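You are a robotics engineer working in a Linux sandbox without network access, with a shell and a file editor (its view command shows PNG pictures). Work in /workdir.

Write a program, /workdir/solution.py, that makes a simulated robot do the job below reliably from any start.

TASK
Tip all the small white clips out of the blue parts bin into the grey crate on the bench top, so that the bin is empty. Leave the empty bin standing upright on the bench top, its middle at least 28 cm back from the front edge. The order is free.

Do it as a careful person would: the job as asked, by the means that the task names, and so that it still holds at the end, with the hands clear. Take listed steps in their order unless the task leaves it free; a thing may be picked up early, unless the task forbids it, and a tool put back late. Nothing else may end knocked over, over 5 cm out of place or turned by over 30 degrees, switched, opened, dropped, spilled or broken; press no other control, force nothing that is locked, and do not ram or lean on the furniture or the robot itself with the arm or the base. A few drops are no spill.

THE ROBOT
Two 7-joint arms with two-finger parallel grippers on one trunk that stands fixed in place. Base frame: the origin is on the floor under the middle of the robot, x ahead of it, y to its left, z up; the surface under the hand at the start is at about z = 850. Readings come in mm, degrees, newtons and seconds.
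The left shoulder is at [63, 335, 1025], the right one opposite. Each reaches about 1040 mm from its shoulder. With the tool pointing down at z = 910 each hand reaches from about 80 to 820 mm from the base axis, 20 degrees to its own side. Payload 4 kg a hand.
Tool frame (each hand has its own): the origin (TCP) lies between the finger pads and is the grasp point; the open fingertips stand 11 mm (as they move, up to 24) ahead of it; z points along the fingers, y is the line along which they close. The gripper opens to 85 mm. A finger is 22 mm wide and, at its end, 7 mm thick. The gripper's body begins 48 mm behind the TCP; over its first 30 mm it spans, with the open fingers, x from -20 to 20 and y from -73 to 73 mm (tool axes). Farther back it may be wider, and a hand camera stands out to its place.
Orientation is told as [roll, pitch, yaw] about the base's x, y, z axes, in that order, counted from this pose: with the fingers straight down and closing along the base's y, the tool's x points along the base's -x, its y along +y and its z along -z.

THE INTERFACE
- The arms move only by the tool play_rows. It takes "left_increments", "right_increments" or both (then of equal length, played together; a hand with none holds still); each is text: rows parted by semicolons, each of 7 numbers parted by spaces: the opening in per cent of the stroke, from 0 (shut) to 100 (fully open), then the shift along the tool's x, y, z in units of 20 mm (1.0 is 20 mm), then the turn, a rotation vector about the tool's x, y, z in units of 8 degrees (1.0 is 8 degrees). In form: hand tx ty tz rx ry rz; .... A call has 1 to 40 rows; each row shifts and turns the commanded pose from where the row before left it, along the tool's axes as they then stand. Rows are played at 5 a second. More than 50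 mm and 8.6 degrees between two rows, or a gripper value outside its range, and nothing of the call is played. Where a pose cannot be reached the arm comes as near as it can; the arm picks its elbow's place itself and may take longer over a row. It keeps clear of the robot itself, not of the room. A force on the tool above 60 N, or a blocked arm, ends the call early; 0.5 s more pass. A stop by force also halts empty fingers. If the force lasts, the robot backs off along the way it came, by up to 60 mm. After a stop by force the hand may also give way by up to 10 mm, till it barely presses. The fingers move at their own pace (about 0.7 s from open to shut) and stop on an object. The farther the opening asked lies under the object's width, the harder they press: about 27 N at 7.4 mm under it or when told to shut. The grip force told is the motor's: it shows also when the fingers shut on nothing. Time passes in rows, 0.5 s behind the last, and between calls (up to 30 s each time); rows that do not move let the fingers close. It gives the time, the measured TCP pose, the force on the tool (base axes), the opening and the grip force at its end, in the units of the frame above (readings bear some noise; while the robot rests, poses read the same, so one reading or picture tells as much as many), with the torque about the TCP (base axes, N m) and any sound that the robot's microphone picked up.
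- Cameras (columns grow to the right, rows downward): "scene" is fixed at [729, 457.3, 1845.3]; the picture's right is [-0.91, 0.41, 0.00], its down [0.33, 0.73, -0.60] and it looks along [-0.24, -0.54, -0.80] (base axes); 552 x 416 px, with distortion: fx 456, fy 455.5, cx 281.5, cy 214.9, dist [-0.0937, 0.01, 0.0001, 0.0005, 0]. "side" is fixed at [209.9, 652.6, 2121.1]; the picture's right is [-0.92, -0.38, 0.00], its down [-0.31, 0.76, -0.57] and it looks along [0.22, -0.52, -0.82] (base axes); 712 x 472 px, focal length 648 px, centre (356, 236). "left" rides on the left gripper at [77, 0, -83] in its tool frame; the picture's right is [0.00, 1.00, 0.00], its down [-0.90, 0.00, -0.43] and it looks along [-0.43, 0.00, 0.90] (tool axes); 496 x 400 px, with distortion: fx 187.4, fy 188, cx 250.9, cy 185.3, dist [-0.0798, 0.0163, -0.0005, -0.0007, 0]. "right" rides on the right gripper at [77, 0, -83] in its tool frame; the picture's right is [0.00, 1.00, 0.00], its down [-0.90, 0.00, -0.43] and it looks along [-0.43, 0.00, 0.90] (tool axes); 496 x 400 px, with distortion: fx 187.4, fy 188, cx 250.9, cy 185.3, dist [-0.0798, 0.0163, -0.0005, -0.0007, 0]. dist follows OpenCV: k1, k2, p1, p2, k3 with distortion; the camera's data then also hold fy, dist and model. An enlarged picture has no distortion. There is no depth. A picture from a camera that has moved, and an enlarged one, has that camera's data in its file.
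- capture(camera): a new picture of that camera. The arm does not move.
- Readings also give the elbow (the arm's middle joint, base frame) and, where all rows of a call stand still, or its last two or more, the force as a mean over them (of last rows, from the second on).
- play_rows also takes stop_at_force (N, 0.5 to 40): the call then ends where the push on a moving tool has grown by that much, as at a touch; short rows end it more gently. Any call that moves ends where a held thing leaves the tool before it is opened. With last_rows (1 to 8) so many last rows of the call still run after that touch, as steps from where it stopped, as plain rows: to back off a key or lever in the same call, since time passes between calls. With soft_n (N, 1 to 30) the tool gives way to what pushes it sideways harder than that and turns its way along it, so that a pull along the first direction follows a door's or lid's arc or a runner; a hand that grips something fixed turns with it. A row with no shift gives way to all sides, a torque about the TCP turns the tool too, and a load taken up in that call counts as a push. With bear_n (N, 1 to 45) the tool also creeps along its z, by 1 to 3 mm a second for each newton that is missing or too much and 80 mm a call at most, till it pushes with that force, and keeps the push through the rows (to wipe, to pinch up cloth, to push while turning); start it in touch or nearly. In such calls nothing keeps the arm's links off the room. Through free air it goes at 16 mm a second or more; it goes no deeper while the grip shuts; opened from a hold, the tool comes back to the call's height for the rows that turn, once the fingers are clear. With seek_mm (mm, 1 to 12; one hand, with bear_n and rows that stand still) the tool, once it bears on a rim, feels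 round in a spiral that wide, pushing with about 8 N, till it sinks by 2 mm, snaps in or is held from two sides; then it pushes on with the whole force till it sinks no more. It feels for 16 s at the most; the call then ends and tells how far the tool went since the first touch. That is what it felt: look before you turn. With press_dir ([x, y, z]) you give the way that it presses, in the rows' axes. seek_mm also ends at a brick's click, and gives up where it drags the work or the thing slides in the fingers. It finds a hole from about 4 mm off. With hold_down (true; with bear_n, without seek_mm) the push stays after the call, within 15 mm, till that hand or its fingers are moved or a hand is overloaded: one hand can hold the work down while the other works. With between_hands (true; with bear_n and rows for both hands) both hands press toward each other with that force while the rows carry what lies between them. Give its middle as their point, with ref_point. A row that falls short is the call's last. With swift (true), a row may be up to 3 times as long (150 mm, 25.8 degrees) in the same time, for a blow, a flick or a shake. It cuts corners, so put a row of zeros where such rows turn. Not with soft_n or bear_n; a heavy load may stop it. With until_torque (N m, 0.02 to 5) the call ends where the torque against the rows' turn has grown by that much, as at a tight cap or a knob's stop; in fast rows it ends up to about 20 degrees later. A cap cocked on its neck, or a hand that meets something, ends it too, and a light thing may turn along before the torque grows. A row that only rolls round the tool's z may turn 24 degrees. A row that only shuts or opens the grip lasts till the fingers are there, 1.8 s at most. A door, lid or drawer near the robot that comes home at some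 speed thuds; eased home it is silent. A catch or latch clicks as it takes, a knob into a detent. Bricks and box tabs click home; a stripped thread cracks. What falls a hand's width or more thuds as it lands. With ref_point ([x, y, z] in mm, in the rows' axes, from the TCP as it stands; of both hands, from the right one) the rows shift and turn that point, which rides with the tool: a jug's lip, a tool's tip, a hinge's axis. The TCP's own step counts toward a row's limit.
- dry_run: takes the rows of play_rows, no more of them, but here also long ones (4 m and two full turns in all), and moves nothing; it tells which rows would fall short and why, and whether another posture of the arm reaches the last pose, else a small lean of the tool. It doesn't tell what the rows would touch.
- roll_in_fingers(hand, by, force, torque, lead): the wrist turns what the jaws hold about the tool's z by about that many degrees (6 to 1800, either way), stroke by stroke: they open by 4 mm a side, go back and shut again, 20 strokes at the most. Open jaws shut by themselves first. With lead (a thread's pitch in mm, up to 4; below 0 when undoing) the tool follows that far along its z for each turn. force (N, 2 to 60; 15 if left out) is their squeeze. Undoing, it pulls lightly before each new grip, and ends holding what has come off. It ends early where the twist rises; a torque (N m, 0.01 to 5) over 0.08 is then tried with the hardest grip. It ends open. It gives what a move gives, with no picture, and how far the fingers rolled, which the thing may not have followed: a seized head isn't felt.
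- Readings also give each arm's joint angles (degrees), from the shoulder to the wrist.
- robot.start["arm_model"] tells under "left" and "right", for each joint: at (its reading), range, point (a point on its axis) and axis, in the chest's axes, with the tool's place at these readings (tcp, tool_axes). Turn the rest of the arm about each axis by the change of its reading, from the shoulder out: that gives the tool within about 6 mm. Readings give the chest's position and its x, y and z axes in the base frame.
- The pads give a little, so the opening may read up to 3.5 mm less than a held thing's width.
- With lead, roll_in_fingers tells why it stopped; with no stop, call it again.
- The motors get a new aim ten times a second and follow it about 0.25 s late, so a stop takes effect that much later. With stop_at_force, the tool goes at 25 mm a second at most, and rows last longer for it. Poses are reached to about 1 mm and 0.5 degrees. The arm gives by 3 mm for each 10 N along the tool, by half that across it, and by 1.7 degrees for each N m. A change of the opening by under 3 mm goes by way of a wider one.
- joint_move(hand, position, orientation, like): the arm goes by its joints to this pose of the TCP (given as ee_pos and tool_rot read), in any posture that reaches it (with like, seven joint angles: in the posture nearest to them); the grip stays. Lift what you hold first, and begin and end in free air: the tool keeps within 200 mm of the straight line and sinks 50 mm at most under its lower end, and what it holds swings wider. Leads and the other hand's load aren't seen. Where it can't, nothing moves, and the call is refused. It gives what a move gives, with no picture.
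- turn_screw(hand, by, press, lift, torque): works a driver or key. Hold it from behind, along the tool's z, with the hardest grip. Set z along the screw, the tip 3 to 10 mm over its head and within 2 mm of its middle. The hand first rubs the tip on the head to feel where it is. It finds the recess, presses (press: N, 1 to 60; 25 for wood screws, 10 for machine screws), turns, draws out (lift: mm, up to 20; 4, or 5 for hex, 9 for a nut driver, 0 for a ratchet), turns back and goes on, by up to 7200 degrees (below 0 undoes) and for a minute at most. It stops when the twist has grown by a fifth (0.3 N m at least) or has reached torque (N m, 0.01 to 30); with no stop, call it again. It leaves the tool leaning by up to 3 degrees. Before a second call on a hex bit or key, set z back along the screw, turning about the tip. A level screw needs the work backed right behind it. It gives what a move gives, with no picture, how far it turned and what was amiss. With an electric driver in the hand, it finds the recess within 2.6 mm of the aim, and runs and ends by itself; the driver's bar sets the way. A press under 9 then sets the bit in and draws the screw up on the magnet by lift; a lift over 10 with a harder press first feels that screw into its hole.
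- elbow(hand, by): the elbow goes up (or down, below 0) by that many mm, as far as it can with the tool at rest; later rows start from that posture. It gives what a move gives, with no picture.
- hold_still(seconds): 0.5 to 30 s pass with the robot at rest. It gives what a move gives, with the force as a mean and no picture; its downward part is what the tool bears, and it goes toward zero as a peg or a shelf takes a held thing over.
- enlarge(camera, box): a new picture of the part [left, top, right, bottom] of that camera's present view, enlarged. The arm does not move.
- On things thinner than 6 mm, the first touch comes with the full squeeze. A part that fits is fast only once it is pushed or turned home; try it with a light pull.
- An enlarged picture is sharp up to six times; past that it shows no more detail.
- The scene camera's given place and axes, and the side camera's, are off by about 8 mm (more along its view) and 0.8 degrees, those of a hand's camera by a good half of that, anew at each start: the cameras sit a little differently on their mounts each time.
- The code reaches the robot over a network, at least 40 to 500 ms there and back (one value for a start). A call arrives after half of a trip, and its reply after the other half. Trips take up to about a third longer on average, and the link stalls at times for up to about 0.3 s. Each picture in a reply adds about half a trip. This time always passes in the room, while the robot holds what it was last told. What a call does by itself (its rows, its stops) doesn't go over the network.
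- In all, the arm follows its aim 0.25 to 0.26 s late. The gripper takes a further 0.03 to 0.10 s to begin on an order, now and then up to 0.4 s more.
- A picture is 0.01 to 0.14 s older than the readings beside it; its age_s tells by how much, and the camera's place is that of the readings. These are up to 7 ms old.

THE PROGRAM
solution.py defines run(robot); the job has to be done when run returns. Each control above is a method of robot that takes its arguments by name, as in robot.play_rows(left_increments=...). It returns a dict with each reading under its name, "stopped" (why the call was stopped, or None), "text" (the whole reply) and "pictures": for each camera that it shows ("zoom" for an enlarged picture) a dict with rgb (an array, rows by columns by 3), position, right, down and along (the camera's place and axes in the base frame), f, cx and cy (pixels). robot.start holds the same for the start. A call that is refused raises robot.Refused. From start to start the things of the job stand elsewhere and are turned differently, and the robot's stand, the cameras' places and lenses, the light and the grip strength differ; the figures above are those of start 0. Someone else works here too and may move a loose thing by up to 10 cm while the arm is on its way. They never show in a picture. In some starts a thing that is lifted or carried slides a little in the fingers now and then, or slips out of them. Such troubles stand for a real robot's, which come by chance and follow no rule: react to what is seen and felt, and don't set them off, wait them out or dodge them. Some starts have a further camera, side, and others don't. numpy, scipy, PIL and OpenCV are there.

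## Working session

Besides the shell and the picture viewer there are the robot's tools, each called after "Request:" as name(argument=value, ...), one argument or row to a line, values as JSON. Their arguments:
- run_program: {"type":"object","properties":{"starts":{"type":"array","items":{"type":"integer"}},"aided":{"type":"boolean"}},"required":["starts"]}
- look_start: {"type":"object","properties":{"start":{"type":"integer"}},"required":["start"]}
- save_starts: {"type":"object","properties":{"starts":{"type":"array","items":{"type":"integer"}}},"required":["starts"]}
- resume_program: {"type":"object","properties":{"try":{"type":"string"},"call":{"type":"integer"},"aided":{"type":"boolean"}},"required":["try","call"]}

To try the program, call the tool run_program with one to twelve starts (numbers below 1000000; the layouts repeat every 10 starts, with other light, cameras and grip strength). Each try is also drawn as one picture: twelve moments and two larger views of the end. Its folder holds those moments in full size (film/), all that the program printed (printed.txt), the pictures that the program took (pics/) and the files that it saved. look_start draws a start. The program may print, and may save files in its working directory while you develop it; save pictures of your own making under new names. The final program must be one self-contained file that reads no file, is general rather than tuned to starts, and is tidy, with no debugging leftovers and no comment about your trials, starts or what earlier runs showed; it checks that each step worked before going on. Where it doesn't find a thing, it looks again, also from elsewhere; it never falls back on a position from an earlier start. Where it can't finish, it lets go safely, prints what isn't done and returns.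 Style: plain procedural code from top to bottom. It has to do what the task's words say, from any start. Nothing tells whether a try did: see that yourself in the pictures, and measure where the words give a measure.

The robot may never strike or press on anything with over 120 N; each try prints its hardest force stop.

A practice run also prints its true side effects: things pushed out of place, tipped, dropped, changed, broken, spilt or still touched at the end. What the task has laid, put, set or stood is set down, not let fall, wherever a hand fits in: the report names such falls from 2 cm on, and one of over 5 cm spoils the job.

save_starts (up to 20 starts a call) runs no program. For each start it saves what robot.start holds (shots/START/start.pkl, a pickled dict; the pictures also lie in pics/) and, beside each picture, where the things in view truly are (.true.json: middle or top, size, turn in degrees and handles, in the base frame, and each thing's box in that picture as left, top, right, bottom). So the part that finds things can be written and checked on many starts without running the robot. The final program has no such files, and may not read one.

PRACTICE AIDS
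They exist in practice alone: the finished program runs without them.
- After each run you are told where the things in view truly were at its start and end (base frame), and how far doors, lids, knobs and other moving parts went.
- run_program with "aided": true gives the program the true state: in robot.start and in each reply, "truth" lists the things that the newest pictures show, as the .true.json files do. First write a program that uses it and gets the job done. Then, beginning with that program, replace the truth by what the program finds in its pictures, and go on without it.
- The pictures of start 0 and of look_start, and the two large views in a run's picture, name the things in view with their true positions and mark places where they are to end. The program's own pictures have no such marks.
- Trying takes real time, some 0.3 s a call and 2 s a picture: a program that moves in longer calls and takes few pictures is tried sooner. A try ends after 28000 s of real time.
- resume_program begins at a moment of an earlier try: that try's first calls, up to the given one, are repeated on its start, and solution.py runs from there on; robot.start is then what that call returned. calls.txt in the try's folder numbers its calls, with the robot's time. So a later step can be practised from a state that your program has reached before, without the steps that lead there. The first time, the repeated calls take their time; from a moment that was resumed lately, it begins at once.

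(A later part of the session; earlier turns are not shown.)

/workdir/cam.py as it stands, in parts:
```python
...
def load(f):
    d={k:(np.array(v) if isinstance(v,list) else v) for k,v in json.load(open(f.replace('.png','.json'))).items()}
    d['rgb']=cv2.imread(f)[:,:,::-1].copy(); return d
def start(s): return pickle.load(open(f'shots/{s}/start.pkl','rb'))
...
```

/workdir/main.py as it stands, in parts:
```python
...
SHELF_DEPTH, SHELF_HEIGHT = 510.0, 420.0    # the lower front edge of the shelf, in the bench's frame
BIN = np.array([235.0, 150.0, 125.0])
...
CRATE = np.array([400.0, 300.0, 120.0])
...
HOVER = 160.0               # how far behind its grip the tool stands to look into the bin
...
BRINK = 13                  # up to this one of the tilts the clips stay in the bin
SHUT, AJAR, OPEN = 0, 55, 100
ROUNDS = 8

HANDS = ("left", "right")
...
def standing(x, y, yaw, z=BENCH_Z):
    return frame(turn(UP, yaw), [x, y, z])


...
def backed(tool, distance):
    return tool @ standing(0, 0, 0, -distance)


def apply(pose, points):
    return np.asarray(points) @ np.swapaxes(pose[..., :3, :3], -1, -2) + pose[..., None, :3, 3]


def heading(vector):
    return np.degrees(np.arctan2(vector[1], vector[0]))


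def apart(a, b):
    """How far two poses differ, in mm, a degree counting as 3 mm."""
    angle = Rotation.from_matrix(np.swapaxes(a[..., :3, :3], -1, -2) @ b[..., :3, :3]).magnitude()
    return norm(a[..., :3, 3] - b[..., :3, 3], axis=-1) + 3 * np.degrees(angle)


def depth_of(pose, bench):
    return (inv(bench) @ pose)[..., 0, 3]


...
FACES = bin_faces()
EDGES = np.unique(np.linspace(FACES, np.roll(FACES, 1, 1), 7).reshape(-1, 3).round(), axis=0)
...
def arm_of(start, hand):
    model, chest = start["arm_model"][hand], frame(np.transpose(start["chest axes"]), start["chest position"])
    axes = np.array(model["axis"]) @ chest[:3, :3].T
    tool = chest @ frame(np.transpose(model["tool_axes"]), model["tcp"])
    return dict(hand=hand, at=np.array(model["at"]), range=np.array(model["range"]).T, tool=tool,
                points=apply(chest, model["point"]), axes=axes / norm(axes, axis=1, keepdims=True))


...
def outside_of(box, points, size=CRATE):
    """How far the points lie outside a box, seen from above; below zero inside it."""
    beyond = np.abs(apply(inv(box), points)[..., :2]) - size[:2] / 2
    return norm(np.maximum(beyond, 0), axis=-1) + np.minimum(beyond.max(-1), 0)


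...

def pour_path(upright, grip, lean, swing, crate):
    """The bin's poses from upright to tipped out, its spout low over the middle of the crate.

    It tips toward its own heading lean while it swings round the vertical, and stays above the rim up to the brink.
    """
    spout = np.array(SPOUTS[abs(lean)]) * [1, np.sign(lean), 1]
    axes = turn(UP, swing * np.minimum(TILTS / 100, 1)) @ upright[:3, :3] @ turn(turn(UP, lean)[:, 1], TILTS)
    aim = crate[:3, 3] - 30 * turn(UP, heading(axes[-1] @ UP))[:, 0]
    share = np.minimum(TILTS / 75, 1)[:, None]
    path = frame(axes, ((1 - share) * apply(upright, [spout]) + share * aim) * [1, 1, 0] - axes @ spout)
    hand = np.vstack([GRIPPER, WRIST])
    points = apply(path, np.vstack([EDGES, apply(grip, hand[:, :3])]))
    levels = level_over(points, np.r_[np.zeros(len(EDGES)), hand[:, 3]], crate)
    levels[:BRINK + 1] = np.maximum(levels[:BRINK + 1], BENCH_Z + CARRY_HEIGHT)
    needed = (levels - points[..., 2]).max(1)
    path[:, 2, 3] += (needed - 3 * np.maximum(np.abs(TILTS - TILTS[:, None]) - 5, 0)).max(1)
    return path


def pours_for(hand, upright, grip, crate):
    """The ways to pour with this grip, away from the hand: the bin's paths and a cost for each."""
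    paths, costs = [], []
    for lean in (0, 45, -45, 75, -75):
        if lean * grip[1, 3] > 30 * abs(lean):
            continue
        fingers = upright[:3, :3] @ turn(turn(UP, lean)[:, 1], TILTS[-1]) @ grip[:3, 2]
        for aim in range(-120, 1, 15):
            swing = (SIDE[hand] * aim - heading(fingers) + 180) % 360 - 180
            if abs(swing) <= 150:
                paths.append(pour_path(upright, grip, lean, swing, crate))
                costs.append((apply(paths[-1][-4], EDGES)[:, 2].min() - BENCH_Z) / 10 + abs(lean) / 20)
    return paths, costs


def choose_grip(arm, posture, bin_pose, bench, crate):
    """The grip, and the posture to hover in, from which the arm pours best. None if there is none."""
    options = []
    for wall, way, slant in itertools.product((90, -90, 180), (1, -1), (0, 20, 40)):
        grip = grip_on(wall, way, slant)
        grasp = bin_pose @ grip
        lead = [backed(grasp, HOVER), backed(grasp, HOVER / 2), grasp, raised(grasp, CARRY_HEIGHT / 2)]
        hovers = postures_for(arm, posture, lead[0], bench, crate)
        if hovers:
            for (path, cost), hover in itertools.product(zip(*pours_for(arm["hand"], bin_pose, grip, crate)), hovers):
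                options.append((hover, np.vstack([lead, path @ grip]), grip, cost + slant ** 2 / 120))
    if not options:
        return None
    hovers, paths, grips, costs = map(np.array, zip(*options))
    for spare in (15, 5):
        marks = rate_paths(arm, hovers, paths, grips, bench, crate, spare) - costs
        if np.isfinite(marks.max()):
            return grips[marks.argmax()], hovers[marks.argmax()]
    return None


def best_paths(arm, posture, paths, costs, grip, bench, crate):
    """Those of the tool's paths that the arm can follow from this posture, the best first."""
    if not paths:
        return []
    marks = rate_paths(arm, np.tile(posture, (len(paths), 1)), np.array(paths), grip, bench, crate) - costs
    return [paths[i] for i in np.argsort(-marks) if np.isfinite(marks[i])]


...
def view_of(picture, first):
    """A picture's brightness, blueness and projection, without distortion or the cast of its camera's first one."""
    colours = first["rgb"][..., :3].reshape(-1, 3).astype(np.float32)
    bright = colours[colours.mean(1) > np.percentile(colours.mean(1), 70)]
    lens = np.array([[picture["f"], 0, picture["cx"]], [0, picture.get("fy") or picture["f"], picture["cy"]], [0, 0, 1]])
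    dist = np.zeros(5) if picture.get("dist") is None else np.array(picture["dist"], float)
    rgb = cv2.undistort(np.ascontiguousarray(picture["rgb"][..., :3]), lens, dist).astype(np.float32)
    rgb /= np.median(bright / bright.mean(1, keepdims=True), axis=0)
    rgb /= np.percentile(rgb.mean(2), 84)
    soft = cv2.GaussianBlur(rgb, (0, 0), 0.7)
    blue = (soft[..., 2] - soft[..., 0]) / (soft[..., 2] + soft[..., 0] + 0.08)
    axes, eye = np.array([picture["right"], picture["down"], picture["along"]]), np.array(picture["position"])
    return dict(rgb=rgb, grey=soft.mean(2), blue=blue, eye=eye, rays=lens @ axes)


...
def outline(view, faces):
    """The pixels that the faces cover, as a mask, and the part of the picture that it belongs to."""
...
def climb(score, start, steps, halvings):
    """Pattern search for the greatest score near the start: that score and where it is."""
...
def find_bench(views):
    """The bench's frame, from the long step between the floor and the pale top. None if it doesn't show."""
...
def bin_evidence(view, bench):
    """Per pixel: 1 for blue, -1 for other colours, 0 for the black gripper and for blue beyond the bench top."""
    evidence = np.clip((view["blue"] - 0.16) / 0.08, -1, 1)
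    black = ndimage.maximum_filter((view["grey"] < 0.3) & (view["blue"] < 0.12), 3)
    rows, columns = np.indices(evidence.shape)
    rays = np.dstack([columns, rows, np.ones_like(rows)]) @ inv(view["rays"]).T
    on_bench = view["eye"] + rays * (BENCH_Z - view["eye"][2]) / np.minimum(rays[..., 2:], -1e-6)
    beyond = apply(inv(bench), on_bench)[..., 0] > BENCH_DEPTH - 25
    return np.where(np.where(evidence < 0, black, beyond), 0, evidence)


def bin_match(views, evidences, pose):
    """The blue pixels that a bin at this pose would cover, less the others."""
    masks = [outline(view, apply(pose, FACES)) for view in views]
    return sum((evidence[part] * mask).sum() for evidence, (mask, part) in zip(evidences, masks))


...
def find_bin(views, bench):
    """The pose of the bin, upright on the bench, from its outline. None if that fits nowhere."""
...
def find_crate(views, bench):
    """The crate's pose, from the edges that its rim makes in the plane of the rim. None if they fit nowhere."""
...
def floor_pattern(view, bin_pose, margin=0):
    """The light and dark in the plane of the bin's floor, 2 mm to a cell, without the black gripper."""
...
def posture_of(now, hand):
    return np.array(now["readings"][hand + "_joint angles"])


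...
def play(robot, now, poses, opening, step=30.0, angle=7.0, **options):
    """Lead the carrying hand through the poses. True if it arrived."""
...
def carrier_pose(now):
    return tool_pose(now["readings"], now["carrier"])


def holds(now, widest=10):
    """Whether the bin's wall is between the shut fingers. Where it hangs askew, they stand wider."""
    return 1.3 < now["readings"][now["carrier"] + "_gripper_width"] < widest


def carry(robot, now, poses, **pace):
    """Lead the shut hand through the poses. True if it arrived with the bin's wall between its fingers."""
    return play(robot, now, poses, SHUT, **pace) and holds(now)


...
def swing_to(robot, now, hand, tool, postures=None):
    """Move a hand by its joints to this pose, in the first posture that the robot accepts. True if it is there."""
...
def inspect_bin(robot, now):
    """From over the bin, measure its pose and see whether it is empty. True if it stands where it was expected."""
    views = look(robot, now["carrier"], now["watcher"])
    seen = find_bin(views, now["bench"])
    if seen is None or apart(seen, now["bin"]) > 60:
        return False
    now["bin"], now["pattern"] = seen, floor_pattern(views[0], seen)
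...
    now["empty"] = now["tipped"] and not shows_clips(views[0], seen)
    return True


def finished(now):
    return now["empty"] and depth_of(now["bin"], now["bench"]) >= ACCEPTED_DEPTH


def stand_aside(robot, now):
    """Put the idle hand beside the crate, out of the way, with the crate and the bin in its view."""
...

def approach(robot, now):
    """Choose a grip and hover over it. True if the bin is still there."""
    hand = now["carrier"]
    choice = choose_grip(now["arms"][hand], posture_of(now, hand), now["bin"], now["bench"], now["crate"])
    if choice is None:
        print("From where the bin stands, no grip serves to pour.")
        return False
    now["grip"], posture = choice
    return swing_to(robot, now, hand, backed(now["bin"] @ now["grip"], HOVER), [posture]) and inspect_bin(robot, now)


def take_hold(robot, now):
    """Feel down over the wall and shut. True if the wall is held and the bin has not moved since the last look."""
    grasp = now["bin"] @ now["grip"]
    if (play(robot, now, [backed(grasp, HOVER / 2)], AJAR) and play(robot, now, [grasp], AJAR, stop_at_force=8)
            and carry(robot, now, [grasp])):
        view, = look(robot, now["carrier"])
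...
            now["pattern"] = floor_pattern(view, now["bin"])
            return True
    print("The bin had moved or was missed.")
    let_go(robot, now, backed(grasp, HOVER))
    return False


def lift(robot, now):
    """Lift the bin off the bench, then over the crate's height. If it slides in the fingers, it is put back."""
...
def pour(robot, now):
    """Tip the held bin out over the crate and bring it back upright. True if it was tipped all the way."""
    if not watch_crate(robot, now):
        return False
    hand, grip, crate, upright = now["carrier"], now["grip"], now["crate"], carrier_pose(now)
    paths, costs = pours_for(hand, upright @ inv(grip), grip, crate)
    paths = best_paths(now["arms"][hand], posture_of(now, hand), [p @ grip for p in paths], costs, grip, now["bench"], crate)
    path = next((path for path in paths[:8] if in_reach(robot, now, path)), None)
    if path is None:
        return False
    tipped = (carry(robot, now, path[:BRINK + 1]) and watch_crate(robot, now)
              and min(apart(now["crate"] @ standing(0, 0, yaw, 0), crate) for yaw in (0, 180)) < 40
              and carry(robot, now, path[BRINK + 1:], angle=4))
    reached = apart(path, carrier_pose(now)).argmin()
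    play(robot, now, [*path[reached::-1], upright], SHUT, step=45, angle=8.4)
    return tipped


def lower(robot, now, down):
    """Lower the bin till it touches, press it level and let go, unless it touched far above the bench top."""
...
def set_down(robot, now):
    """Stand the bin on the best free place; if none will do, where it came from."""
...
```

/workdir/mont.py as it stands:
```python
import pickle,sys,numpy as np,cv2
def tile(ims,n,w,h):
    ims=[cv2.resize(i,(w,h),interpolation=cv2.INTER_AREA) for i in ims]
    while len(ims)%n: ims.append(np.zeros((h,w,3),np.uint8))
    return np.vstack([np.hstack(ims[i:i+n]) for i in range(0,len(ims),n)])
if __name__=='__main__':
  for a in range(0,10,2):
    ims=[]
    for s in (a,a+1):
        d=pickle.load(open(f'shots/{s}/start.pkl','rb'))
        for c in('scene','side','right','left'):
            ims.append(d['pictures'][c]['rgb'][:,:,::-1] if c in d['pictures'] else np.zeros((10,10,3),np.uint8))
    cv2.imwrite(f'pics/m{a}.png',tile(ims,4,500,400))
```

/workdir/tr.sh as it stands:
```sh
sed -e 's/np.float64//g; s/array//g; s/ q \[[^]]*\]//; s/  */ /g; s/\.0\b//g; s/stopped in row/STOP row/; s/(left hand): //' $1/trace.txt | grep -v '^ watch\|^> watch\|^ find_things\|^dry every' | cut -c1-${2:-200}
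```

Request:
run_program(
  starts=[0,3,5,7],
  aided=true,
)

```text
start 0: the program ran to its end; ended at 162 s after 78 calls; force stops 0; side effects: none; picture: runs/012_start0/film.png
truly, at the start (base frame, mm): clips bin middle [508.0, 194.0, 912.0], turned 67.0 degrees; grey crate middle [532.0, -212.0, 910.0], turned 146.0 degrees; white trim clip middle [575.0, 98.0, 861.0], turned 36.0 degrees; white trim clip middle [575.0, 134.0, 861.0], turned -147.0 degrees; white trim clip middle [541.0, 113.0, 861.0], turned -49.0 degrees; white trim clip middle [546.0, 152.0, 861.0], turned 60.0 degrees; white trim clip middle [561.0, 117.0, 861.0], turned 177.0 degrees; white trim clip middle [594.0, 174.0, 861.0], turned 165.0 degrees; white trim clip middle [516.0, 140.0, 861.0], turned -168.0 degrees; white trim clip middle [558.0, 176.0, 861.0], turned -125.0 degrees; white trim clip middle [573.0, 153.0, 861.0], turned -46.0 degrees; checking bench top [720.0, 20.0, 850.0], turned -90.0 degrees
truly, at the end (base frame, mm): clips bin middle [592.0, 141.0, 912.0], turned 66.0 degrees; grey crate middle [532.0, -212.0, 910.0], turned 146.0 degrees; white trim clip middle [512.0, -213.0, 861.0], turned 28.0 degrees; white trim clip middle [668.0, -274.0, 861.0], turned 161.0 degrees; white trim clip middle [532.0, -62.0, 861.0], turned 155.0 degrees; white trim clip middle [584.0, -95.0, 861.0], turned 94.0 degrees; white trim clip middle [623.0, -182.0, 861.0], turned -129.0 degrees; white trim clip middle [677.0, -171.0, 861.0], turned -136.0 degrees; white trim clip middle [736.0, -204.0, 865.0], turned -55.0 degrees; white trim clip middle [506.0, -231.0, 861.0], turned 140.0 degrees; white trim clip middle [550.0, -217.0, 861.0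], turned 37.0 degrees; checking bench top [720.0, 20.0, 850.0], turned -90.0 degrees
find_bin 1 2 [510. 191.]
none: clips bin
find_bin 2 4 [517. 198.]
none: clips bin
find_bin 3 4 [518. 192.]
none: clips bin
find_bin 4 4 [520. 199.]
none: clips bin
find_bin 5 4 [516. 191.]
find_bin 6 2 [510. 195.]
find_bin 7 2 [508. 193.]
find_bin 8 2 [516. 188.]
find_bin 9 2 [510. 197.]
find_bin 10 2 [594. 145.]
find_bin 11 2 [598. 136.]
Done: the bin is empty and stands 346 mm from the front edge.

start 3: the program ran to its end; ended at 152 s after 78 calls; force stops 0; side effects: none; picture: runs/012_start3/film.png
truly, at the start (base frame, mm): clips bin middle [589.0, 166.0, 912.0], turned 105.0 degrees; grey crate middle [582.0, -233.0, 910.0], turned 10.0 degrees; white trim clip middle [701.0, 132.0, 861.0], turned 74.0 degrees; white trim clip middle [679.0, 161.0, 861.0], turned -108.0 degrees; white trim clip middle [665.0, 123.0, 861.0], turned -11.0 degrees; white trim clip middle [645.0, 157.0, 861.0], turned 98.0 degrees; white trim clip middle [678.0, 138.0, 861.0], turned -144.0 degrees; white trim clip middle [668.0, 204.0, 861.0], turned -156.0 degrees; white trim clip middle [629.0, 128.0, 861.0], turned -130.0 degrees; white trim clip middle [640.0, 183.0, 861.0], turned -86.0 degrees; white trim clip middle [665.0, 174.0, 861.0], turned -8.0 degrees; checking bench top [770.0, 70.0, 850.0], turned -90.0 degrees
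truly, at the end (base frame, mm): clips bin middle [641.0, 187.0, 912.0], turned 106.0 degrees; grey crate middle [582.0, -233.0, 910.0], turned 10.0 degrees; white trim clip middle [641.0, -243.0, 861.0], turned -166.0 degrees; white trim clip middle [708.0, -114.0, 861.0], turned 89.0 degrees; white trim clip middle [654.0, -111.0, 861.0], turned -27.0 degrees; white trim clip middle [594.0, -354.0, 861.0], turned 91.0 degrees; white trim clip middle [687.0, -118.0, 865.0], turned 150.0 degrees; white trim clip middle [689.0, -137.0, 861.0], turned 64.0 degrees; white trim clip middle [711.0, -241.0, 861.0], turned -117.0 degrees; white trim clip middle [576.0, -110.0, 861.0], turned 28.0 degrees; white trim clip middle [574.0, -216.0, 861.0], turned 16.0 degrees; checking bench top [770.0, 70.0, 850.0], turned -90.0 degrees
find_bin 1 2 [595. 169.]
none: clips bin
find_bin 2 4 [593. 162.]
none: clips bin
find_bin 3 4 [595. 161.]
none: clips bin
find_bin 4 4 [593. 162.]
none: clips bin
find_bin 5 4 [595. 163.]
find_bin 6 2 [589. 166.]
find_bin 7 2 [589. 168.]
find_bin 8 2 [593. 172.]
find_bin 9 2 [589. 168.]
find_bin 10 2 [642. 186.]
find_bin 11 2 [647. 191.]
Done: the bin is empty and stands 345 mm from the front edge.

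start 5: the program ran to its end; ended at 165 s after 78 calls; force stops 0; side effects: none; picture: runs/012_start5/film.png
truly, at the start (base frame, mm): clips bin middle [554.0, 171.0, 912.0], turned -65.0 degrees; grey crate middle [569.0, -229.0, 910.0], turned 99.0 degrees; white trim clip middle [438.0, 186.0, 861.0], turned -97.0 degrees; white trim clip middle [464.0, 162.0, 861.0], turned 81.0 degrees; white trim clip middle [472.0, 201.0, 861.0], turned 178.0 degrees; white trim clip middle [498.0, 171.0, 861.0], turned -72.0 degrees; white trim clip middle [462.0, 184.0, 861.0], turned 45.0 degrees; white trim clip middle [482.0, 121.0, 861.0], turned 33.0 degrees; white trim clip middle [508.0, 201.0, 861.0], turned 59.0 degrees; white trim clip middle [507.0, 146.0, 861.0], turned 103.0 degrees; white trim clip middle [480.0, 151.0, 861.0], turned -179.0 degrees; checking bench top [770.0, 20.0, 850.0], turned -90.0 degrees
truly, at the end (base frame, mm): clips bin middle [646.0, 208.0, 912.0], turned -41.0 degrees; grey crate middle [569.0, -229.0, 910.0], turned 99.0 degrees; white trim clip middle [564.0, -130.0, 861.0], turned 52.0 degrees; white trim clip middle [575.0, -226.0, 865.0], turned -61.0 degrees; white trim clip middle [475.0, -170.0, 861.0], turned 66.0 degrees; white trim clip middle [492.0, -240.0, 861.0], turned 82.0 degrees; white trim clip middle [531.0, -252.0, 865.0], turned 56.0 degrees; white trim clip middle [593.0, -249.0, 861.0], turned 162.0 degrees; white trim clip middle [658.0, -386.0, 861.0], turned -50.0 degrees; white trim clip middle [581.0, -284.0, 861.0], turned -79.0 degrees; white trim clip middle [494.0, -260.0, 861.0], turned -39.0 degrees; checking bench top [770.0, 20.0, 850.0], turned -90.0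 degrees
find_bin 1 2 [573. 185.]
none: clips bin
find_bin 2 4 [554. 177.]
none: clips bin
find_bin 3 4 [557. 174.]
none: clips bin
find_bin 4 4 [557. 173.]
none: clips bin
find_bin 5 4 [558. 176.]
find_bin 6 2 [548. 171.]
find_bin 7 2 [543. 171.]
find_bin 8 2 [561. 182.]
find_bin 9 2 [542. 170.]
find_bin 10 2 [641. 205.]
find_bin 11 2 [659. 218.]
Done: the bin is empty and stands 355 mm from the front edge.

start 7: the program ran to its end; ended at 166 s after 78 calls; force stops 0; side effects: none; picture: runs/012_start7/film.png
truly, at the start (base frame, mm): clips bin middle [495.0, 234.0, 912.0], turned -114.0 degrees; grey crate middle [584.0, -145.0, 910.0], turned 47.0 degrees; white trim clip middle [429.0, 330.0, 861.0], turned -145.0 degrees; white trim clip middle [428.0, 295.0, 861.0], turned 33.0 degrees; white trim clip middle [463.0, 315.0, 861.0], turned 130.0 degrees; white trim clip middle [458.0, 276.0, 861.0], turned -121.0 degrees; white trim clip middle [443.0, 311.0, 861.0], turned -3.0 degrees; white trim clip middle [410.0, 255.0, 861.0], turned -15.0 degrees; white trim clip middle [487.0, 288.0, 861.0], turned 11.0 degrees; white trim clip middle [445.0, 253.0, 861.0], turned 55.0 degrees; white trim clip middle [431.0, 275.0, 861.0], turned 133.0 degrees; checking bench top [720.0, 120.0, 850.0], turned -90.0 degrees
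truly, at the end (base frame, mm): clips bin middle [594.0, 313.0, 912.0], turned -113.0 degrees; grey crate middle [584.0, -145.0, 910.0], turned 47.0 degrees; white trim clip middle [624.0, -175.0, 861.0], turned -164.0 degrees; white trim clip middle [498.0, -102.0, 865.0], turned 175.0 degrees; white trim clip middle [604.0, -23.0, 861.0], turned 72.0 degrees; white trim clip middle [595.0, -11.0, 861.0], turned 73.0 degrees; white trim clip middle [518.0, -78.0, 865.0], turned -139.0 degrees; white trim clip middle [519.0, -133.0, 861.0], turned -125.0 degrees; white trim clip middle [522.0, -110.0, 861.0], turned -179.0 degrees; white trim clip middle [653.0, -89.0, 861.0], turned 84.0 degrees; white trim clip middle [452.0, -197.0, 861.0], turned 37.0 degrees; checking bench top [720.0, 120.0, 850.0], turned -90.0 degrees
find_bin 1 2 [499. 234.]
none: clips bin
find_bin 2 4 [498. 234.]
none: clips bin
find_bin 3 4 [504. 234.]
none: clips bin
find_bin 4 4 [500. 233.]
none: clips bin
find_bin 5 4 [497. 234.]
find_bin 6 2 [492. 231.]
find_bin 7 2 [490. 227.]
find_bin 8 2 [503. 228.]
find_bin 9 2 [490. 231.]
find_bin 10 2 [591. 313.]
find_bin 11 2 [596. 312.]
Done: the bin is empty and stands 344 mm from the front edge.
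```

```bash
cd /workdir && bash tr.sh runs/012_start5 140 | head -42 | grep -v "crate\|agree"; grep -h "find_bin" runs/01*/trace.txt | sed 's/np.float64//; s/array//' | awk -F'[()]' '{v=$(NF-2); if (v<0) v=-v; if (v>8) print}' | head -20; grep -h REFUSED runs/01*/trace.txt | cut -c1-200 | sort | uniq -c | head
```

```text
> find_things
 find_bin None
 find_bin None
joint_move 5.8 tcp [ 400. 330. 1250.] w 85.1 Fz -1.1 ('bin', [554, 171, 912], -65, 0, 'rel', [[-62, -159, 366], [37, -207, 336]]) 
joint_move 8 tcp [ 400. 330. 1250.] w 85.1 Fz -0.8 ('bin', [554, 171, 912], -65, 0, 'rel', [[-62, -159, 366], [38, -207, 336]]) 
 find_bin None
joint_move 12.6 tcp [ 330. 120. 1300.] w 85.1 Fz 0.1 ('bin', [554, 171, 912], -65, 0, 'rel', [[-117, 50, 433], [-17, 2, 403]]) 
joint_move 15.4 tcp [ 330. 120. 1300.] w 85.1 Fz 0.1 ('bin', [554, 171, 912], -65, 0, 'rel', [[-117, 50, 433], [-17, 2, 403]]) 
 find_bin None
joint_move 19.6 tcp [ 440. 200. 1200.] w 85.1 Fz -0.1 ('bin', [554, 171, 912], -65, 0, 'rel', [[-34, -28, 307], [65, -77, 277]]) 
joint_move 22 tcp [ 440. 200. 1200.] w 85.1 Fz -0.2 ('bin', [554, 171, 912], -65, 0, 'rel', [[-35, -28, 308], [65, -76, 278]]) 
 find_bin ('err', ([4., 5.]), (1))
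joint_move 38.6 tcp [ 440. 200. 1200.] w 85.1 Fz 0.4 ('bin', [554, 171, 912], -65, 0, 'rel', [[-35, -28, 308], [65, -76, 278]]) 
 stand_aside True
 choose_grip (([-116., 0., 95.]), ([ 0., 34., -94.]), ([-18., 34., -28., 57., -2., 81., 59.]))
joint_move 46.3 tcp [ 638. 276. 1096.] w 85.1 Fz 0.3 ('bin', [554, 171, 912], -65, 0, 'rel', [[-8, 123, 192], [-9, 237, 187]]) 
> inspect_bin
 find_bin ('err', ([-6., -0.]), (-1))
 inspect_bin True
> take_hold
play_rows 48.5 tcp [ 642. 243. 1020.] w 47.3 Fz 0.4 ('bin', [554, 171, 912], -65, 0, 'rel', [[-9, 109, 112], [-7, 224, 110]]) 
play_rows 52.4 tcp [654. 217. 945.] w 47.3 Fz -0.7 ('bin', [554, 171, 912], -65, 0, 'rel', [[-10, 110, 32], [-8, 224, 30]]) 
play_rows 53.9 tcp [653. 218. 947.] w 3 Fz 1.8 ('bin', [549, 169, 912], -66, 0, 'rel', [[-10, 115, 34], [-10, 229, 32]]) 
 has_moved False
 take_hold True
> lift
play_rows 56 tcp [654. 218. 990.] w 3 Fz -2.7 ('bin', [551, 170, 949], -66, 3, 'rel', [[-12, 114, 37], [-12, 229, 39]]) 
 has_slid False
play_rows 58.9 tcp [ 654. 218. 1095.] w 3 Fz -3.2 ('bin', [550, 171, 1057], -66, 2, 'rel', [[-11, 115, 37], [-12, 229, 39]]) 
 has_slid False
 lift True
> pour
 best_paths (9, 'of', 39)
play_rows 67 tcp [ 652. -145. 1258.] w 2.6 Fz -4 ('bin', [639, -153, 1138], -66, 66, 'rel', [[-11, 115, 37], [-11, 229, 38]]) 
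   find_bin ('err', ([6., 3.]), (-180.0))awk: cmd. line:1: (FILENAME=- FNR=99) fatal: attempt to access field -1
```

```bash
cd /workdir && cat > t2.py <<'E'
from main import *
import pickle,glob,json
from multiprocessing import Pool
def one(d):
    if d.startswith('shots'):
        st=pickle.load(open(d+'/start.pkl','rb')); T=[t for f in glob.glob(d+'/pics/*.true.json') for t in (lambda j:j if isinstance(j,list) else j['things'])(json.load(open(f)))]
    else:
        st=pickle.load(open(d+'/shots.pkl','rb'))['start']; T=st['truth']
    t=next(t for t in T if t['name']=='clips bin'); c=next(t for t in T if t['name']=='grey crate')
    views=[view_of(st['pictures'][h],st['pictures'][h]) for h in HANDS]; bench=find_bench(views)
    b=find_bin(views,bench); cr=find_crate(views,bench)
    if b is None or cr is None: return d,'NONE',b is None,cr is None
    e=norm(b[:2,3]-t['centre'][:2]); a=(heading(b[:,0])-t['yaw']+90+180)%360-180
    return d,round(e),round(a),round(norm(cr[:2,3]-c['centre'][:2]))
with Pool(4) as p:
    R=p.map(one,sorted(glob.glob('shots/*'))+['runs/012_start5'])
print(len(R),[r for r in R if r[1]=='NONE' or r[1]>14 or abs(r[2])>5 or r[3]>14])
E
OMP_NUM_THREADS=1 python3 t2.py
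```

```text
41 []
```

```bash
cd /workdir && cat > t3.py <<'E'
from main import *
import pickle,glob,json,time
from multiprocessing import Pool
def one(d):
    D=pickle.load(open(d+'/shots.pkl','rb')); S=D['shots']; st=D['start']; out=[]
    V=lambda i:view_of(S[i]['pics'][S[i]['k']['camera']],st['pictures'][S[i]['k']['camera']])
    bench=find_bench([V(0),V(1)])
    for i,s in enumerate(S):
        if s['stage'] in('/find_things','/inspect_bin') and s['k']['camera']=='left':
            t=next((t for t in s['truth']+S[i+1]['truth'] if t['name']=='clips bin'),None)
            if t is None: continue
            views=[V(i),V(i+1)]; t0=time.time(); b=find_bin(views,bench); t0=time.time()-t0
            if b is None: out.append((d,i,999,0,0,0,t0)); continue
            ev=[bin_evidence(v,bench) for v in views]
            tr=climb(lambda p:bin_match(views,ev,standing(*p)),(*t['centre'][:2],t['yaw']-90),(6,6,4),4)[0]
            out.append((d[5:]+s['stage'],i,round(norm(b[:2,3]-t['centre'][:2])),round((heading(b[:,0])-t['yaw']+270)%360-180),int(bin_match(views,ev,b)),int(tr),round(t0,2)))
    return out
with Pool(4) as p: R=sum(p.map(one,sorted(glob.glob('runs/01[012]*'))),[])
print(len(R),np.mean([r[-1] for r in R]))
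for r in R:
    if r[2]>15 or abs(r[3])>6: print(r)
E
OMP_NUM_THREADS=1 python3 t3.py
```

```text
142 0.28007042253521125
('011_start27/find_things', 12, 6, -180, 11760, 11547, 0.45)
('011_start28/find_things', 12, 19, 4, 8891, 8860, 0.28)
('012_start5/find_things', 0, 23, -1, 9836, 9866, 0.18)
('012_start5/find_things', 10, 33, 0, 7589, 7585, 0.17)
('012_start5/find_things', 28, 17, 0, 6165, 6166, 0.15)
('012_start5/find_things', 38, 16, -1, 8734, 8727, 0.14)
```

```bash
cd /workdir && cat > v6.py <<'E'
from main import *
import pickle,sys
from mont import tile
ims=[]
for a in sys.argv[1:]:
    run,i=a.split(':'); i=int(i)
    D=pickle.load(open('runs/'+run+'/shots.pkl','rb')); S=D['shots']; st=D['start']
    V=lambda i:view_of(S[i]['pics'][S[i]['k']['camera']],st['pictures'][S[i]['k']['camera']])
    bench=find_bench([V(0),V(1)]); views=[V(i),V(i+1)]; b=find_bin(views,bench)
    t=next(t for t in S[i]['truth'] if t['name']=='clips bin'); tp=standing(*t['centre'][:2],t['yaw']-90)
    for v in views:
        for im in (np.clip(v['rgb'][:,:,::-1]*200,0,255).astype(np.uint8),np.dstack([np.uint8(127+127*bin_evidence(v,bench))]*3)):
            im=im.copy()
            for pose,col in ((b,(0,0,255)),(tp,(0,255,0))) if pose_ok(b) else ():
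                m,part=outline(v,apply(pose,FACES)); full=np.zeros(im.shape[:2],np.uint8); full[part]=m
                cv2.drawContours(im,cv2.findContours(full,cv2.RETR_LIST,cv2.CHAIN_APPROX_NONE)[0],-1,col,1)
            ims.append(im)
cv2.imwrite('pics/v.png',tile(ims,4,496,400))
E
sed -i 's/ if pose_ok(b) else ()//' v6.py; python3 v6.py 012_start5:0
```

```text
(no output)
```

View /workdir/pics/v.png

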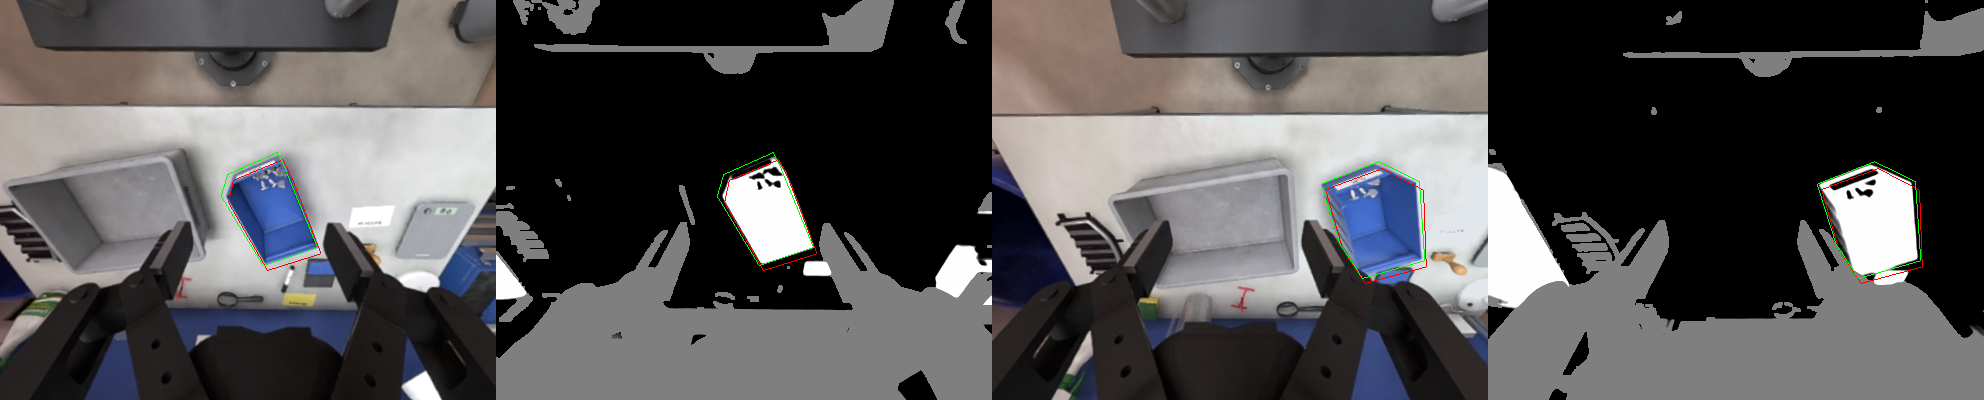

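```bash
cd /workdir && cp main.py main_v9.py && cat >> t3.py <<'E'
for st in ('find','insp'):
    e=np.array([(r[2],abs(r[3])) for r in R if st in r[0]]); print(st,len(e),e[:,0].mean().round(1),np.percentile(e[:,0],[90,100]),np.median(e[:,1]),np.percentile(e[:,1],[90,100]))
E
OMP_NUM_THREADS=1 python3 t3.py | tail -2; python3 - <<'E'
s=open('main.py').read()
a='''    evidence = np.clip((view["blue"] - 0.16) / 0.08, -1, 1)
'''
assert a in s
s=s.replace(a,a+'''    holes, _ = ndimage.label(evidence < 0.5)
    evidence[(np.bincount(holes.ravel()) < 400)[holes]] = 1
''')
open('main.py','w').write(s)
E
OMP_NUM_THREADS=1 python3 t3.py;  OMP_NUM_THREADS=1 python3 t2.py
```

```text
find 77 8.2 [13.4 33. ] 1.0 [  2. 180.]
insp 65 5.6 [ 8.6 14. ] 0.0 [1. 2.]
142 0.27077464788732397
('011_start27/find_things', 12, 6, -180, 11760, 11547, 0.47)
('011_start28/find_things', 12, 19, 4, 8891, 8860, 0.3)
('012_start5/find_things', 28, 17, 0, 6165, 6166, 0.16)
('012_start5/find_things', 38, 16, -1, 8734, 8727, 0.15)
find 77 7.8 [12.4 19. ] 1.0 [  2. 180.]
insp 65 5.6 [ 8.6 15. ] 0.0 [1. 2.]
41 [('shots/5', 18, 0, 12), ('runs/012_start5', 18, 0, 12)]
```

```bash
cd /workdir && python3 - <<'E'
s=open('main.py').read()
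def rep(a,b):
    global s
    assert s.count(a)==1,a
    s=s.replace(a,b)
rep('''    seen = find_bin(views, now["bench"])
    if seen is None or apart(seen, now["bin"]) > 60:
        return False
    now["bin"], now["pattern"] = seen, floor_pattern(views[0], seen)
''','''    expected, seen = now["bin"], find_bin(views, now["bench"])
    if seen is None:
        return False
    now["bin"] = seen
    if apart(seen, expected) > 60:
        return False
    now["pattern"] = floor_pattern(views[0], seen)
''')
a=s.index('def approach'); b=s.index('def take_hold')
s=s[:a]+'''def approach(robot, now):
    """Choose a grip and hover over it, anew if the bin is found to stand otherwise. True once it is as expected."""
    hand = now["carrier"]
    for _ in range(2):
        choice = choose_grip(now["arms"][hand], posture_of(now, hand), now["bin"], now["bench"], now["crate"])
        if choice is None:
            print("From where the bin stands, no grip serves to pour.")
            return False
        now["grip"], posture = choice
        if swing_to(robot, now, hand, backed(now["bin"] @ now["grip"], HOVER), [posture]) and inspect_bin(robot, now):
            return True
    return False


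'''+s[b:]
rep('''    """Per pixel: 1 for blue, -1 for other colours, 0 for the black gripper and for blue beyond the bench top."""''',
'''    """Per pixel: 1 for blue and small gaps in it, 0 for black and for blue beyond the bench top, else -1."""''')
rep('''    holes, _ = ndimage.label(evidence < 0.5)
    evidence[(np.bincount(holes.ravel()) < 400)[holes]] = 1
''','''    gaps, _ = ndimage.label(evidence < 0.5)
    evidence[(np.bincount(gaps.ravel()) < 400)[gaps]] = 1
''')
open('main.py','w').write(s)
E
grep -n "LAY" -A3 kin.py | head -12; nproc
cat > mc.py <<'E'
from main import *
import pickle,sys,time
from multiprocessing import Pool
st=pickle.load(open('shots/0/start.pkl','rb'))
L=[((508,194,67),(532,-212,146),250),((589,259,79),(654,-187,82),300),((650,209,111),(625,-182,130),300),((589,166,105),(582,-233,10),300),((665,194,90),(611,-146,-109),300),((554,171,-65),(569,-229,99),300),((564,142,-83),(650,-230,-90),250),((495,234,-114),(584,-145,47),250),((623,297,-124),(701,-79,78),350),((668,66,67),(528,-262,-7),250)]
def one(seed):
    rng=np.random.default_rng(seed)
    while True:
        b,c,e=L[seed%10]; b=np.array(b,float); c=np.array(c,float); w=b if rng.random()<0.7 else c
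        a=rng.uniform(0,6.28); w[:2]+=rng.uniform(40,100)*np.array([np.cos(a),np.sin(a)]); w[2]+=rng.uniform(-20,20)
        if sys.argv[1]=='any': b[2]=rng.uniform(0,360); c[2]=rng.uniform(0,360)
        B=standing(b[0],b[1],b[2]-90); C=standing(*c); bench=standing(e,0,0)
        if outside_of(C,apply(B,EDGES)).min()>20 and apply(B,EDGES)[:,0].min()>e and apply(C,FACES.reshape(-1,3)*CRATE/BIN)[:,0].min()>e-20: break
    hand='left'
    if seed%20>=10 and sys.argv[1]=='any':
        hand='right'; B=standing(b[0],-b[1],-(b[2]-90)); C=standing(c[0],-c[1],-c[2])
    arm=arm_of(st,hand); r=choose_grip(arm,arm['at'],B,bench,C)
    return seed,hand,b.round().tolist(),c.round().tolist(),e,r is not None
with Pool(4) as p: R=p.map(one,range(int(sys.argv[2])),1)
print(sum(r[-1] for r in R),len(R))
for r in R:
    if not r[-1]: print(r)
E
OMP_NUM_THREADS=1 timeout 550 python3 mc.py near 200
```

```text
47:LAY=[(508,194,67,532,-212,146,720),(589,259,79,654,-187,82,770),(650,209,111,625,-182,130,770),(589,166,105,582,-233,10,770),(665,194,90,611,-146,-109,770),(554,171,-65,569,-229,99,770),(564,142,-83,650,-230,-90,720),(495,234,-114,584,-145,47,720),(623,297,-124,701,-79,78,820),(668,66,67,528,-262,-7,720)]
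2
195 200
(46, 'left', [564.0, 142.0, -83.0], [700.0, -204.0, -85.0], 250, False)
(56, 'left', [564.0, 142.0, -83.0], [748.0, -220.0, -81.0], 250, False)
(76, 'left', [564.0, 142.0, -83.0], [731.0, -238.0, -81.0], 250, False)
(106, 'left', [564.0, 142.0, -83.0], [696.0, -218.0, -91.0], 250, False)
(176, 'left', [564.0, 142.0, -83.0], [707.0, -153.0, -75.0], 250, False)
```

```bash
cd /workdir && python3 - <<'E'
s=open('main.py').read()
def rep(a,b):
    global s
    assert s.count(a)==1,a
    s=s.replace(a,b)
rep('''def pour_path(upright, grip, lean, swing, crate):
    """The bin's poses from upright to tipped out, its spout low over the middle of the crate.
''','''def pour_path(upright, grip, lean, swing, target, crate):
    """The bin's poses from upright to tipped out, its spout low over the target in the crate.
''')
rep('aim = crate[:3, 3] - 30 *','aim = target - 30 *')
rep('''def pours_for(hand, upright, grip, crate):
    """The ways to pour with this grip, away from the hand: the bin's paths and a cost for each."""
    paths, costs = [], []
''','''def pours_for(hand, upright, grip, bench, crate):
    """The ways to pour with this grip, away from the hand: the bin's paths and a cost for each.

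    They aim at the middle of the crate, or somewhat before it where that lies close to the shelf.
    """
    target = crate[:3, 3] - bench[:3, 0] * np.clip(depth_of(crate, bench) - (SHELF_DEPTH - 130), 0, 70)
    paths, costs = [], []
''')
rep('pour_path(upright, grip, lean, swing, crate))','pour_path(upright, grip, lean, swing, target, crate))')
rep('''        if hovers:
            for (path, cost), hover in itertools.product(zip(*pours_for(arm["hand"], bin_pose, grip, crate)), hovers):
                options.append((hover, np.vstack([lead, path @ grip]), grip, cost + slant ** 2 / 120))
''','''        pours = zip(*pours_for(arm["hand"], bin_pose, grip, bench, crate)) if hovers else ()
        for (path, cost), hover in itertools.product(pours, hovers):
            options.append((hover, np.vstack([lead, path @ grip]), grip, cost + slant ** 2 / 120))
''')
rep('''    hand, grip, crate, upright = now["carrier"], now["grip"], now["crate"], carrier_pose(now)
    paths, costs = pours_for(hand, upright @ inv(grip), grip, crate)
    paths = best_paths(now["arms"][hand], posture_of(now, hand), [p @ grip for p in paths], costs, grip, now["bench"], crate)
''','''    hand, grip, bench, crate, upright = now["carrier"], now["grip"], now["bench"], now["crate"], carrier_pose(now)
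    paths, costs = pours_for(hand, upright @ inv(grip), grip, bench, crate)
    paths = best_paths(now["arms"][hand], posture_of(now, hand), [p @ grip for p in paths], costs, grip, bench, crate)
''')
open('main.py','w').write(s)
E
(OMP_NUM_THREADS=1 timeout 280 python3 mc.py near 200; OMP_NUM_THREADS=1 timeout 280 python3 mc.py any 160)
```

```text
200 200
160 160
```

```bash
cd /workdir && awk 'length>120{print FILENAME": "FNR": "length}' main.py; python3 -m pyflakes main.py 2>&1 | head; sed -n '/^# The steps of the job/,$p' main.py
```

```text
main.py: 317: 121
python3.13: No module named pyflakes
# The steps of the job

def find_things(robot, now):
    """Find the bench, the bin and the crate: with the hand cameras, else with all, else from other places."""
    bin_pose = crate = None
    for attempt, lookout in enumerate((None, None, (400, 330, 1250), (330, 120, 1300), (440, 200, 1200))):
        for hand in HANDS if lookout else ():
            tool = pointing(np.multiply(lookout, [1, SIDE[hand], 1]), 0, 15)
            swing_to(robot, now, hand, tool, [now["arms"][hand]["at"]])
        now["views"] = look(robot, *HANDS)
        views = now["views"] + (look_from_afar(robot) if attempt else [])
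        if now["bench"] is None:
            now["bench"] = find_bench(now["views"])
        if now["bench"] is not None:
            bin_pose = find_bin(views, now["bench"]) if bin_pose is None else bin_pose
            crate = find_crate(views, now["bench"]) if crate is None else crate
        if bin_pose is not None and crate is not None:
            now.update(bin=bin_pose, crate=crate)
            return True
    return False


def watch_crate(robot, now):
    """Look for the crate with the idle hand's camera, else with the fixed ones too. True if it is seen."""
    views = look(robot, now["watcher"])
    crate = find_crate(views, now["bench"])
    if crate is None:
        crate = find_crate(views + look_from_afar(robot), now["bench"])
    if crate is not None:
        now["crate"] = crate
    return crate is not None


def inspect_bin(robot, now):
    """From over the bin, measure its pose and see whether it is empty. True if it stands where it was expected."""
    views = look(robot, now["carrier"], now["watcher"])
    expected, seen = now["bin"], find_bin(views, now["bench"])
    if seen is None:
        return False
    now["bin"] = seen
    if apart(seen, expected) > 60:
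        return False
    now["pattern"] = floor_pattern(views[0], seen)
    now["clutter"] = clutter_of(now["views"] + views[:1], now["bench"], seen, now["crate"])
    now["empty"] = now["tipped"] and not shows_clips(views[0], seen)
    return True


def finished(now):
    return now["empty"] and depth_of(now["bin"], now["bench"]) >= ACCEPTED_DEPTH


def stand_aside(robot, now):
    """Put the idle hand beside the crate, out of the way, with the crate and the bin in its view."""
    side = SIDE[now["watcher"]]
    for gap, yaw in ((380, 38), (330, 25), (330, 10)):
        place = 340, side * max(round(side * now["crate"][1, 3] + gap, -2), 500), 1300
        if swing_to(robot, now, now["watcher"], pointing(place, -side * yaw, 45)):
            return True
    return False


def approach(robot, now):
    """Choose a grip and hover over it, anew if the bin is found to stand otherwise. True once it is as expected."""
    hand = now["carrier"]
    for _ in range(2):
        choice = choose_grip(now["arms"][hand], posture_of(now, hand), now["bin"], now["bench"], now["crate"])
        if choice is None:
            print("From where the bin stands, no grip serves to pour.")
            return False
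        now["grip"], posture = choice
        if swing_to(robot, now, hand, backed(now["bin"] @ now["grip"], HOVER), [posture]) and inspect_bin(robot, now):
            return True
    return False


def take_hold(robot, now):
    """Feel down over the wall and shut. True if the wall is held and the bin has not moved since the last look."""
    grasp = now["bin"] @ now["grip"]
    if (play(robot, now, [backed(grasp, HOVER / 2)], AJAR) and play(robot, now, [grasp], AJAR, stop_at_force=8)
            and carry(robot, now, [grasp])):
        view, = look(robot, now["carrier"])
        if not has_moved(now["pattern"], view, now["bin"]):
            now["pattern"] = floor_pattern(view, now["bin"])
            return True
    print("The bin had moved or was missed.")
    let_go(robot, now, backed(grasp, HOVER))
    return False


def lift(robot, now):
    """Lift the bin off the bench, then over the crate's height. If it slides in the fingers, it is put back."""
    for height in (45, CARRY_HEIGHT):
        aim = raised(now["bin"], height)
        lifted = carry(robot, now, [aim @ now["grip"]], step=12)
        if not lifted or has_slid(now["pattern"], *look(robot, now["carrier"]), aim):
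            print("The bin slid in the fingers or left them.")
            put_back(robot, now)
            return False
    return True


def let_go(robot, now, hover):
    """Open the fingers where they are, then draw them off to the hovering pose."""
    play(robot, now, [carrier_pose(now)], AJAR)
    play(robot, now, [backed(hover, -HOVER / 2), hover] if carrier_pose(now)[2, 3] < BENCH_Z + 170 else [hover], AJAR)
    play(robot, now, [hover], OPEN)


def pour(robot, now):
    """Tip the held bin out over the crate and bring it back upright. True if it was tipped all the way."""
    if not watch_crate(robot, now):
        return False
    hand, grip, bench, crate, upright = now["carrier"], now["grip"], now["bench"], now["crate"], carrier_pose(now)
    paths, costs = pours_for(hand, upright @ inv(grip), grip, bench, crate)
    paths = best_paths(now["arms"][hand], posture_of(now, hand), [p @ grip for p in paths], costs, grip, bench, crate)
    path = next((path for path in paths[:8] if in_reach(robot, now, path)), None)
    if path is None:
        return False
    tipped = (carry(robot, now, path[:BRINK + 1]) and watch_crate(robot, now)
              and min(apart(now["crate"] @ standing(0, 0, yaw, 0), crate) for yaw in (0, 180)) < 40
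              and carry(robot, now, path[BRINK + 1:], angle=4))
    reached = apart(path, carrier_pose(now)).argmin()
    play(robot, now, [*path[reached::-1], upright], SHUT, step=45, angle=8.4)
    return tipped


def lower(robot, now, down):
    """Lower the bin till it touches, press it level and let go, unless it touched far above the bench top."""
    play(robot, now, [raised(down, -20)], SHUT, step=4, stop_at_force=5)
    touch = carrier_pose(now)
    if touch[2, 3] > down[2, 3] + 50 and holds(now):
        return False
    if holds(now):
        play(robot, now, [touch] * 10, SHUT, bear_n=12, press_dir=(-UP @ touch[:3, :3]).tolist())
    let_go(robot, now, backed(down, HOVER))
    now["bin"] = down @ inv(now["grip"])
    return True


def put_back(robot, now):
    """From over the place where the bin came from, lower it if it is still in the fingers, and let go."""
    home = now["bin"] @ now["grip"]
    if not (holds(now, 40) and lower(robot, now, home)):
        let_go(robot, now, backed(home, HOVER))


def set_down(robot, now):
    """Stand the bin on the best free place; if none will do, where it came from."""
    hand, grip = now["carrier"], now["grip"]
    for _ in range(3):
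        if not holds(now):
            break
        watch_crate(robot, now)
        paths, costs = ways_down(carrier_pose(now) @ inv(grip), grip, now["clutter"], now["bench"], now["crate"])
        paths = best_paths(now["arms"][hand], posture_of(now, hand), paths, costs, grip, now["bench"], now["crate"])
        if not paths:
            break
        over, near, down = paths[0][:3]
        if carry(robot, now, [over, near]) and lower(robot, now, down):
            return
        play(robot, now, [over], SHUT)
        now["clutter"][outside_of(down @ inv(grip), apply(now["bench"], CELLS), BIN) < 0] = 1
    play(robot, now, [raised(now["bin"] @ grip, CARRY_HEIGHT)], SHUT)
    put_back(robot, now)


def run(robot):
    now = dict(arms={hand: arm_of(robot.start, hand) for hand in HANDS}, readings=robot.start,
               bench=None, tipped=False, empty=False)
    if not find_things(robot, now):
        print("Not done: the bench's edge, the bin or the crate was not found. Nothing was touched.")
        return
    now["carrier"], now["watcher"] = HANDS if now["bin"][1, 3] > now["crate"][1, 3] else HANDS[::-1]

    for _ in range(ROUNDS):
        if stand_aside(robot, now) and approach(robot, now) and not finished(now):
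            if take_hold(robot, now) and lift(robot, now):
                if not now["empty"]:
                    now["tipped"] |= any(holds(now) and pour(robot, now) for _ in range(3))
                set_down(robot, now)
                inspect_bin(robot, now)

        for hand in (now["carrier"], now["watcher"]) if finished(now) else (now["carrier"],):
            swing_to(robot, now, hand, tool_pose(robot.start, hand))
        if not find_things(robot, now):
            print("Not done: the bin is not seen standing on the bench, or the crate is not seen.")
            return
        if finished(now):
            print(f"Done: the bin is empty and stands {depth_of(now['bin'], now['bench']):.0f} mm from the front edge.")
            return
    print("Not done:", "the bin is too near the front edge." if now["empty"] else "the bin is not seen to be empty.")
```

```bash
cd /workdir && python3 - <<'E'
s=open('main.py').read()
def rep(a,b):
    global s
    assert s.count(a)==1,a
    s=s.replace(a,b)
rep('''    lens = np.array([[picture["f"], 0, picture["cx"]], [0, picture.get("fy") or picture["f"], picture["cy"]], [0, 0, 1]])
''','''    fx, fy = picture["f"], picture.get("fy") or picture["f"]
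    lens = np.array([[fx, 0, picture["cx"]], [0, fy, picture["cy"]], [0, 0, 1]])
''')
rep('ROUNDS = 8','ROUNDS = 10')
rep('''        if carry(robot, now, [over, near]) and lower(robot, now, down):''','''        if play(robot, now, [over, near], SHUT) and holds(now, ASKEW) and lower(robot, now, down):''')
rep('holds(now, 40)','holds(now, ASKEW)')
rep('''def holds(now, widest=10):
    """Whether the bin's wall is between the shut fingers. Where it hangs askew, they stand wider."""
''','''def holds(now, widest=FLAT):
    """Whether the bin's wall is between the shut fingers."""
''')
rep('''SHUT, AJAR, OPEN = 0, 55, 100
''','''SHUT, AJAR, OPEN = 0, 55, 100       # openings, in per cent
FLAT, ASKEW = 10.0, 40.0    # the widest that the shut fingers stand on a wall held flat, and on one that hangs askew
''')
rep('''    return now["empty"] and depth_of''','''    """Whether the bin was last seen empty and far enough back."""
    return now["empty"] and depth_of''')
rep('''    for _ in range(ROUNDS):
        if stand_aside(robot, now) and approach(robot, now) and not finished(now):
            if take_hold(robot, now) and lift(robot, now):
                if not now["empty"]:
                    now["tipped"] |= any(holds(now) and pour(robot, now) for _ in range(3))
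                set_down(robot, now)
                inspect_bin(robot, now)

        for hand''','''    for _ in range(ROUNDS):
        over_bin = stand_aside(robot, now) and approach(robot, now)
        if over_bin and not finished(now) and take_hold(robot, now) and lift(robot, now):
            if not now["empty"]:
                now["tipped"] |= any(holds(now) and pour(robot, now) for _ in range(3))
            set_down(robot, now)
            inspect_bin(robot, now)

        # Draw back and look at the whole bench again. What is left to do is done in the next round.
        for hand''')
open('main.py','w').write(s)
E
awk 'length>120{print FILENAME": "FNR": "length}' main.py; python3 - <<'E'
import ast,re
s=open('/workdir/main.py').read(); t=ast.parse(s)
names=[n.name for n in t.body if isinstance(n,ast.FunctionDef)]+[x.id for n in t.body if isinstance(n,ast.Assign) for tg in n.targets for x in ast.walk(tg) if isinstance(x,ast.Name)]
print('unused:',[n for n in names if len(re.findall(r'\b'+n+r'\b',s))<2])
E
cp main.py solution.py; wc -l solution.py
```

```text
unused: ['run']
790 solution.py
```

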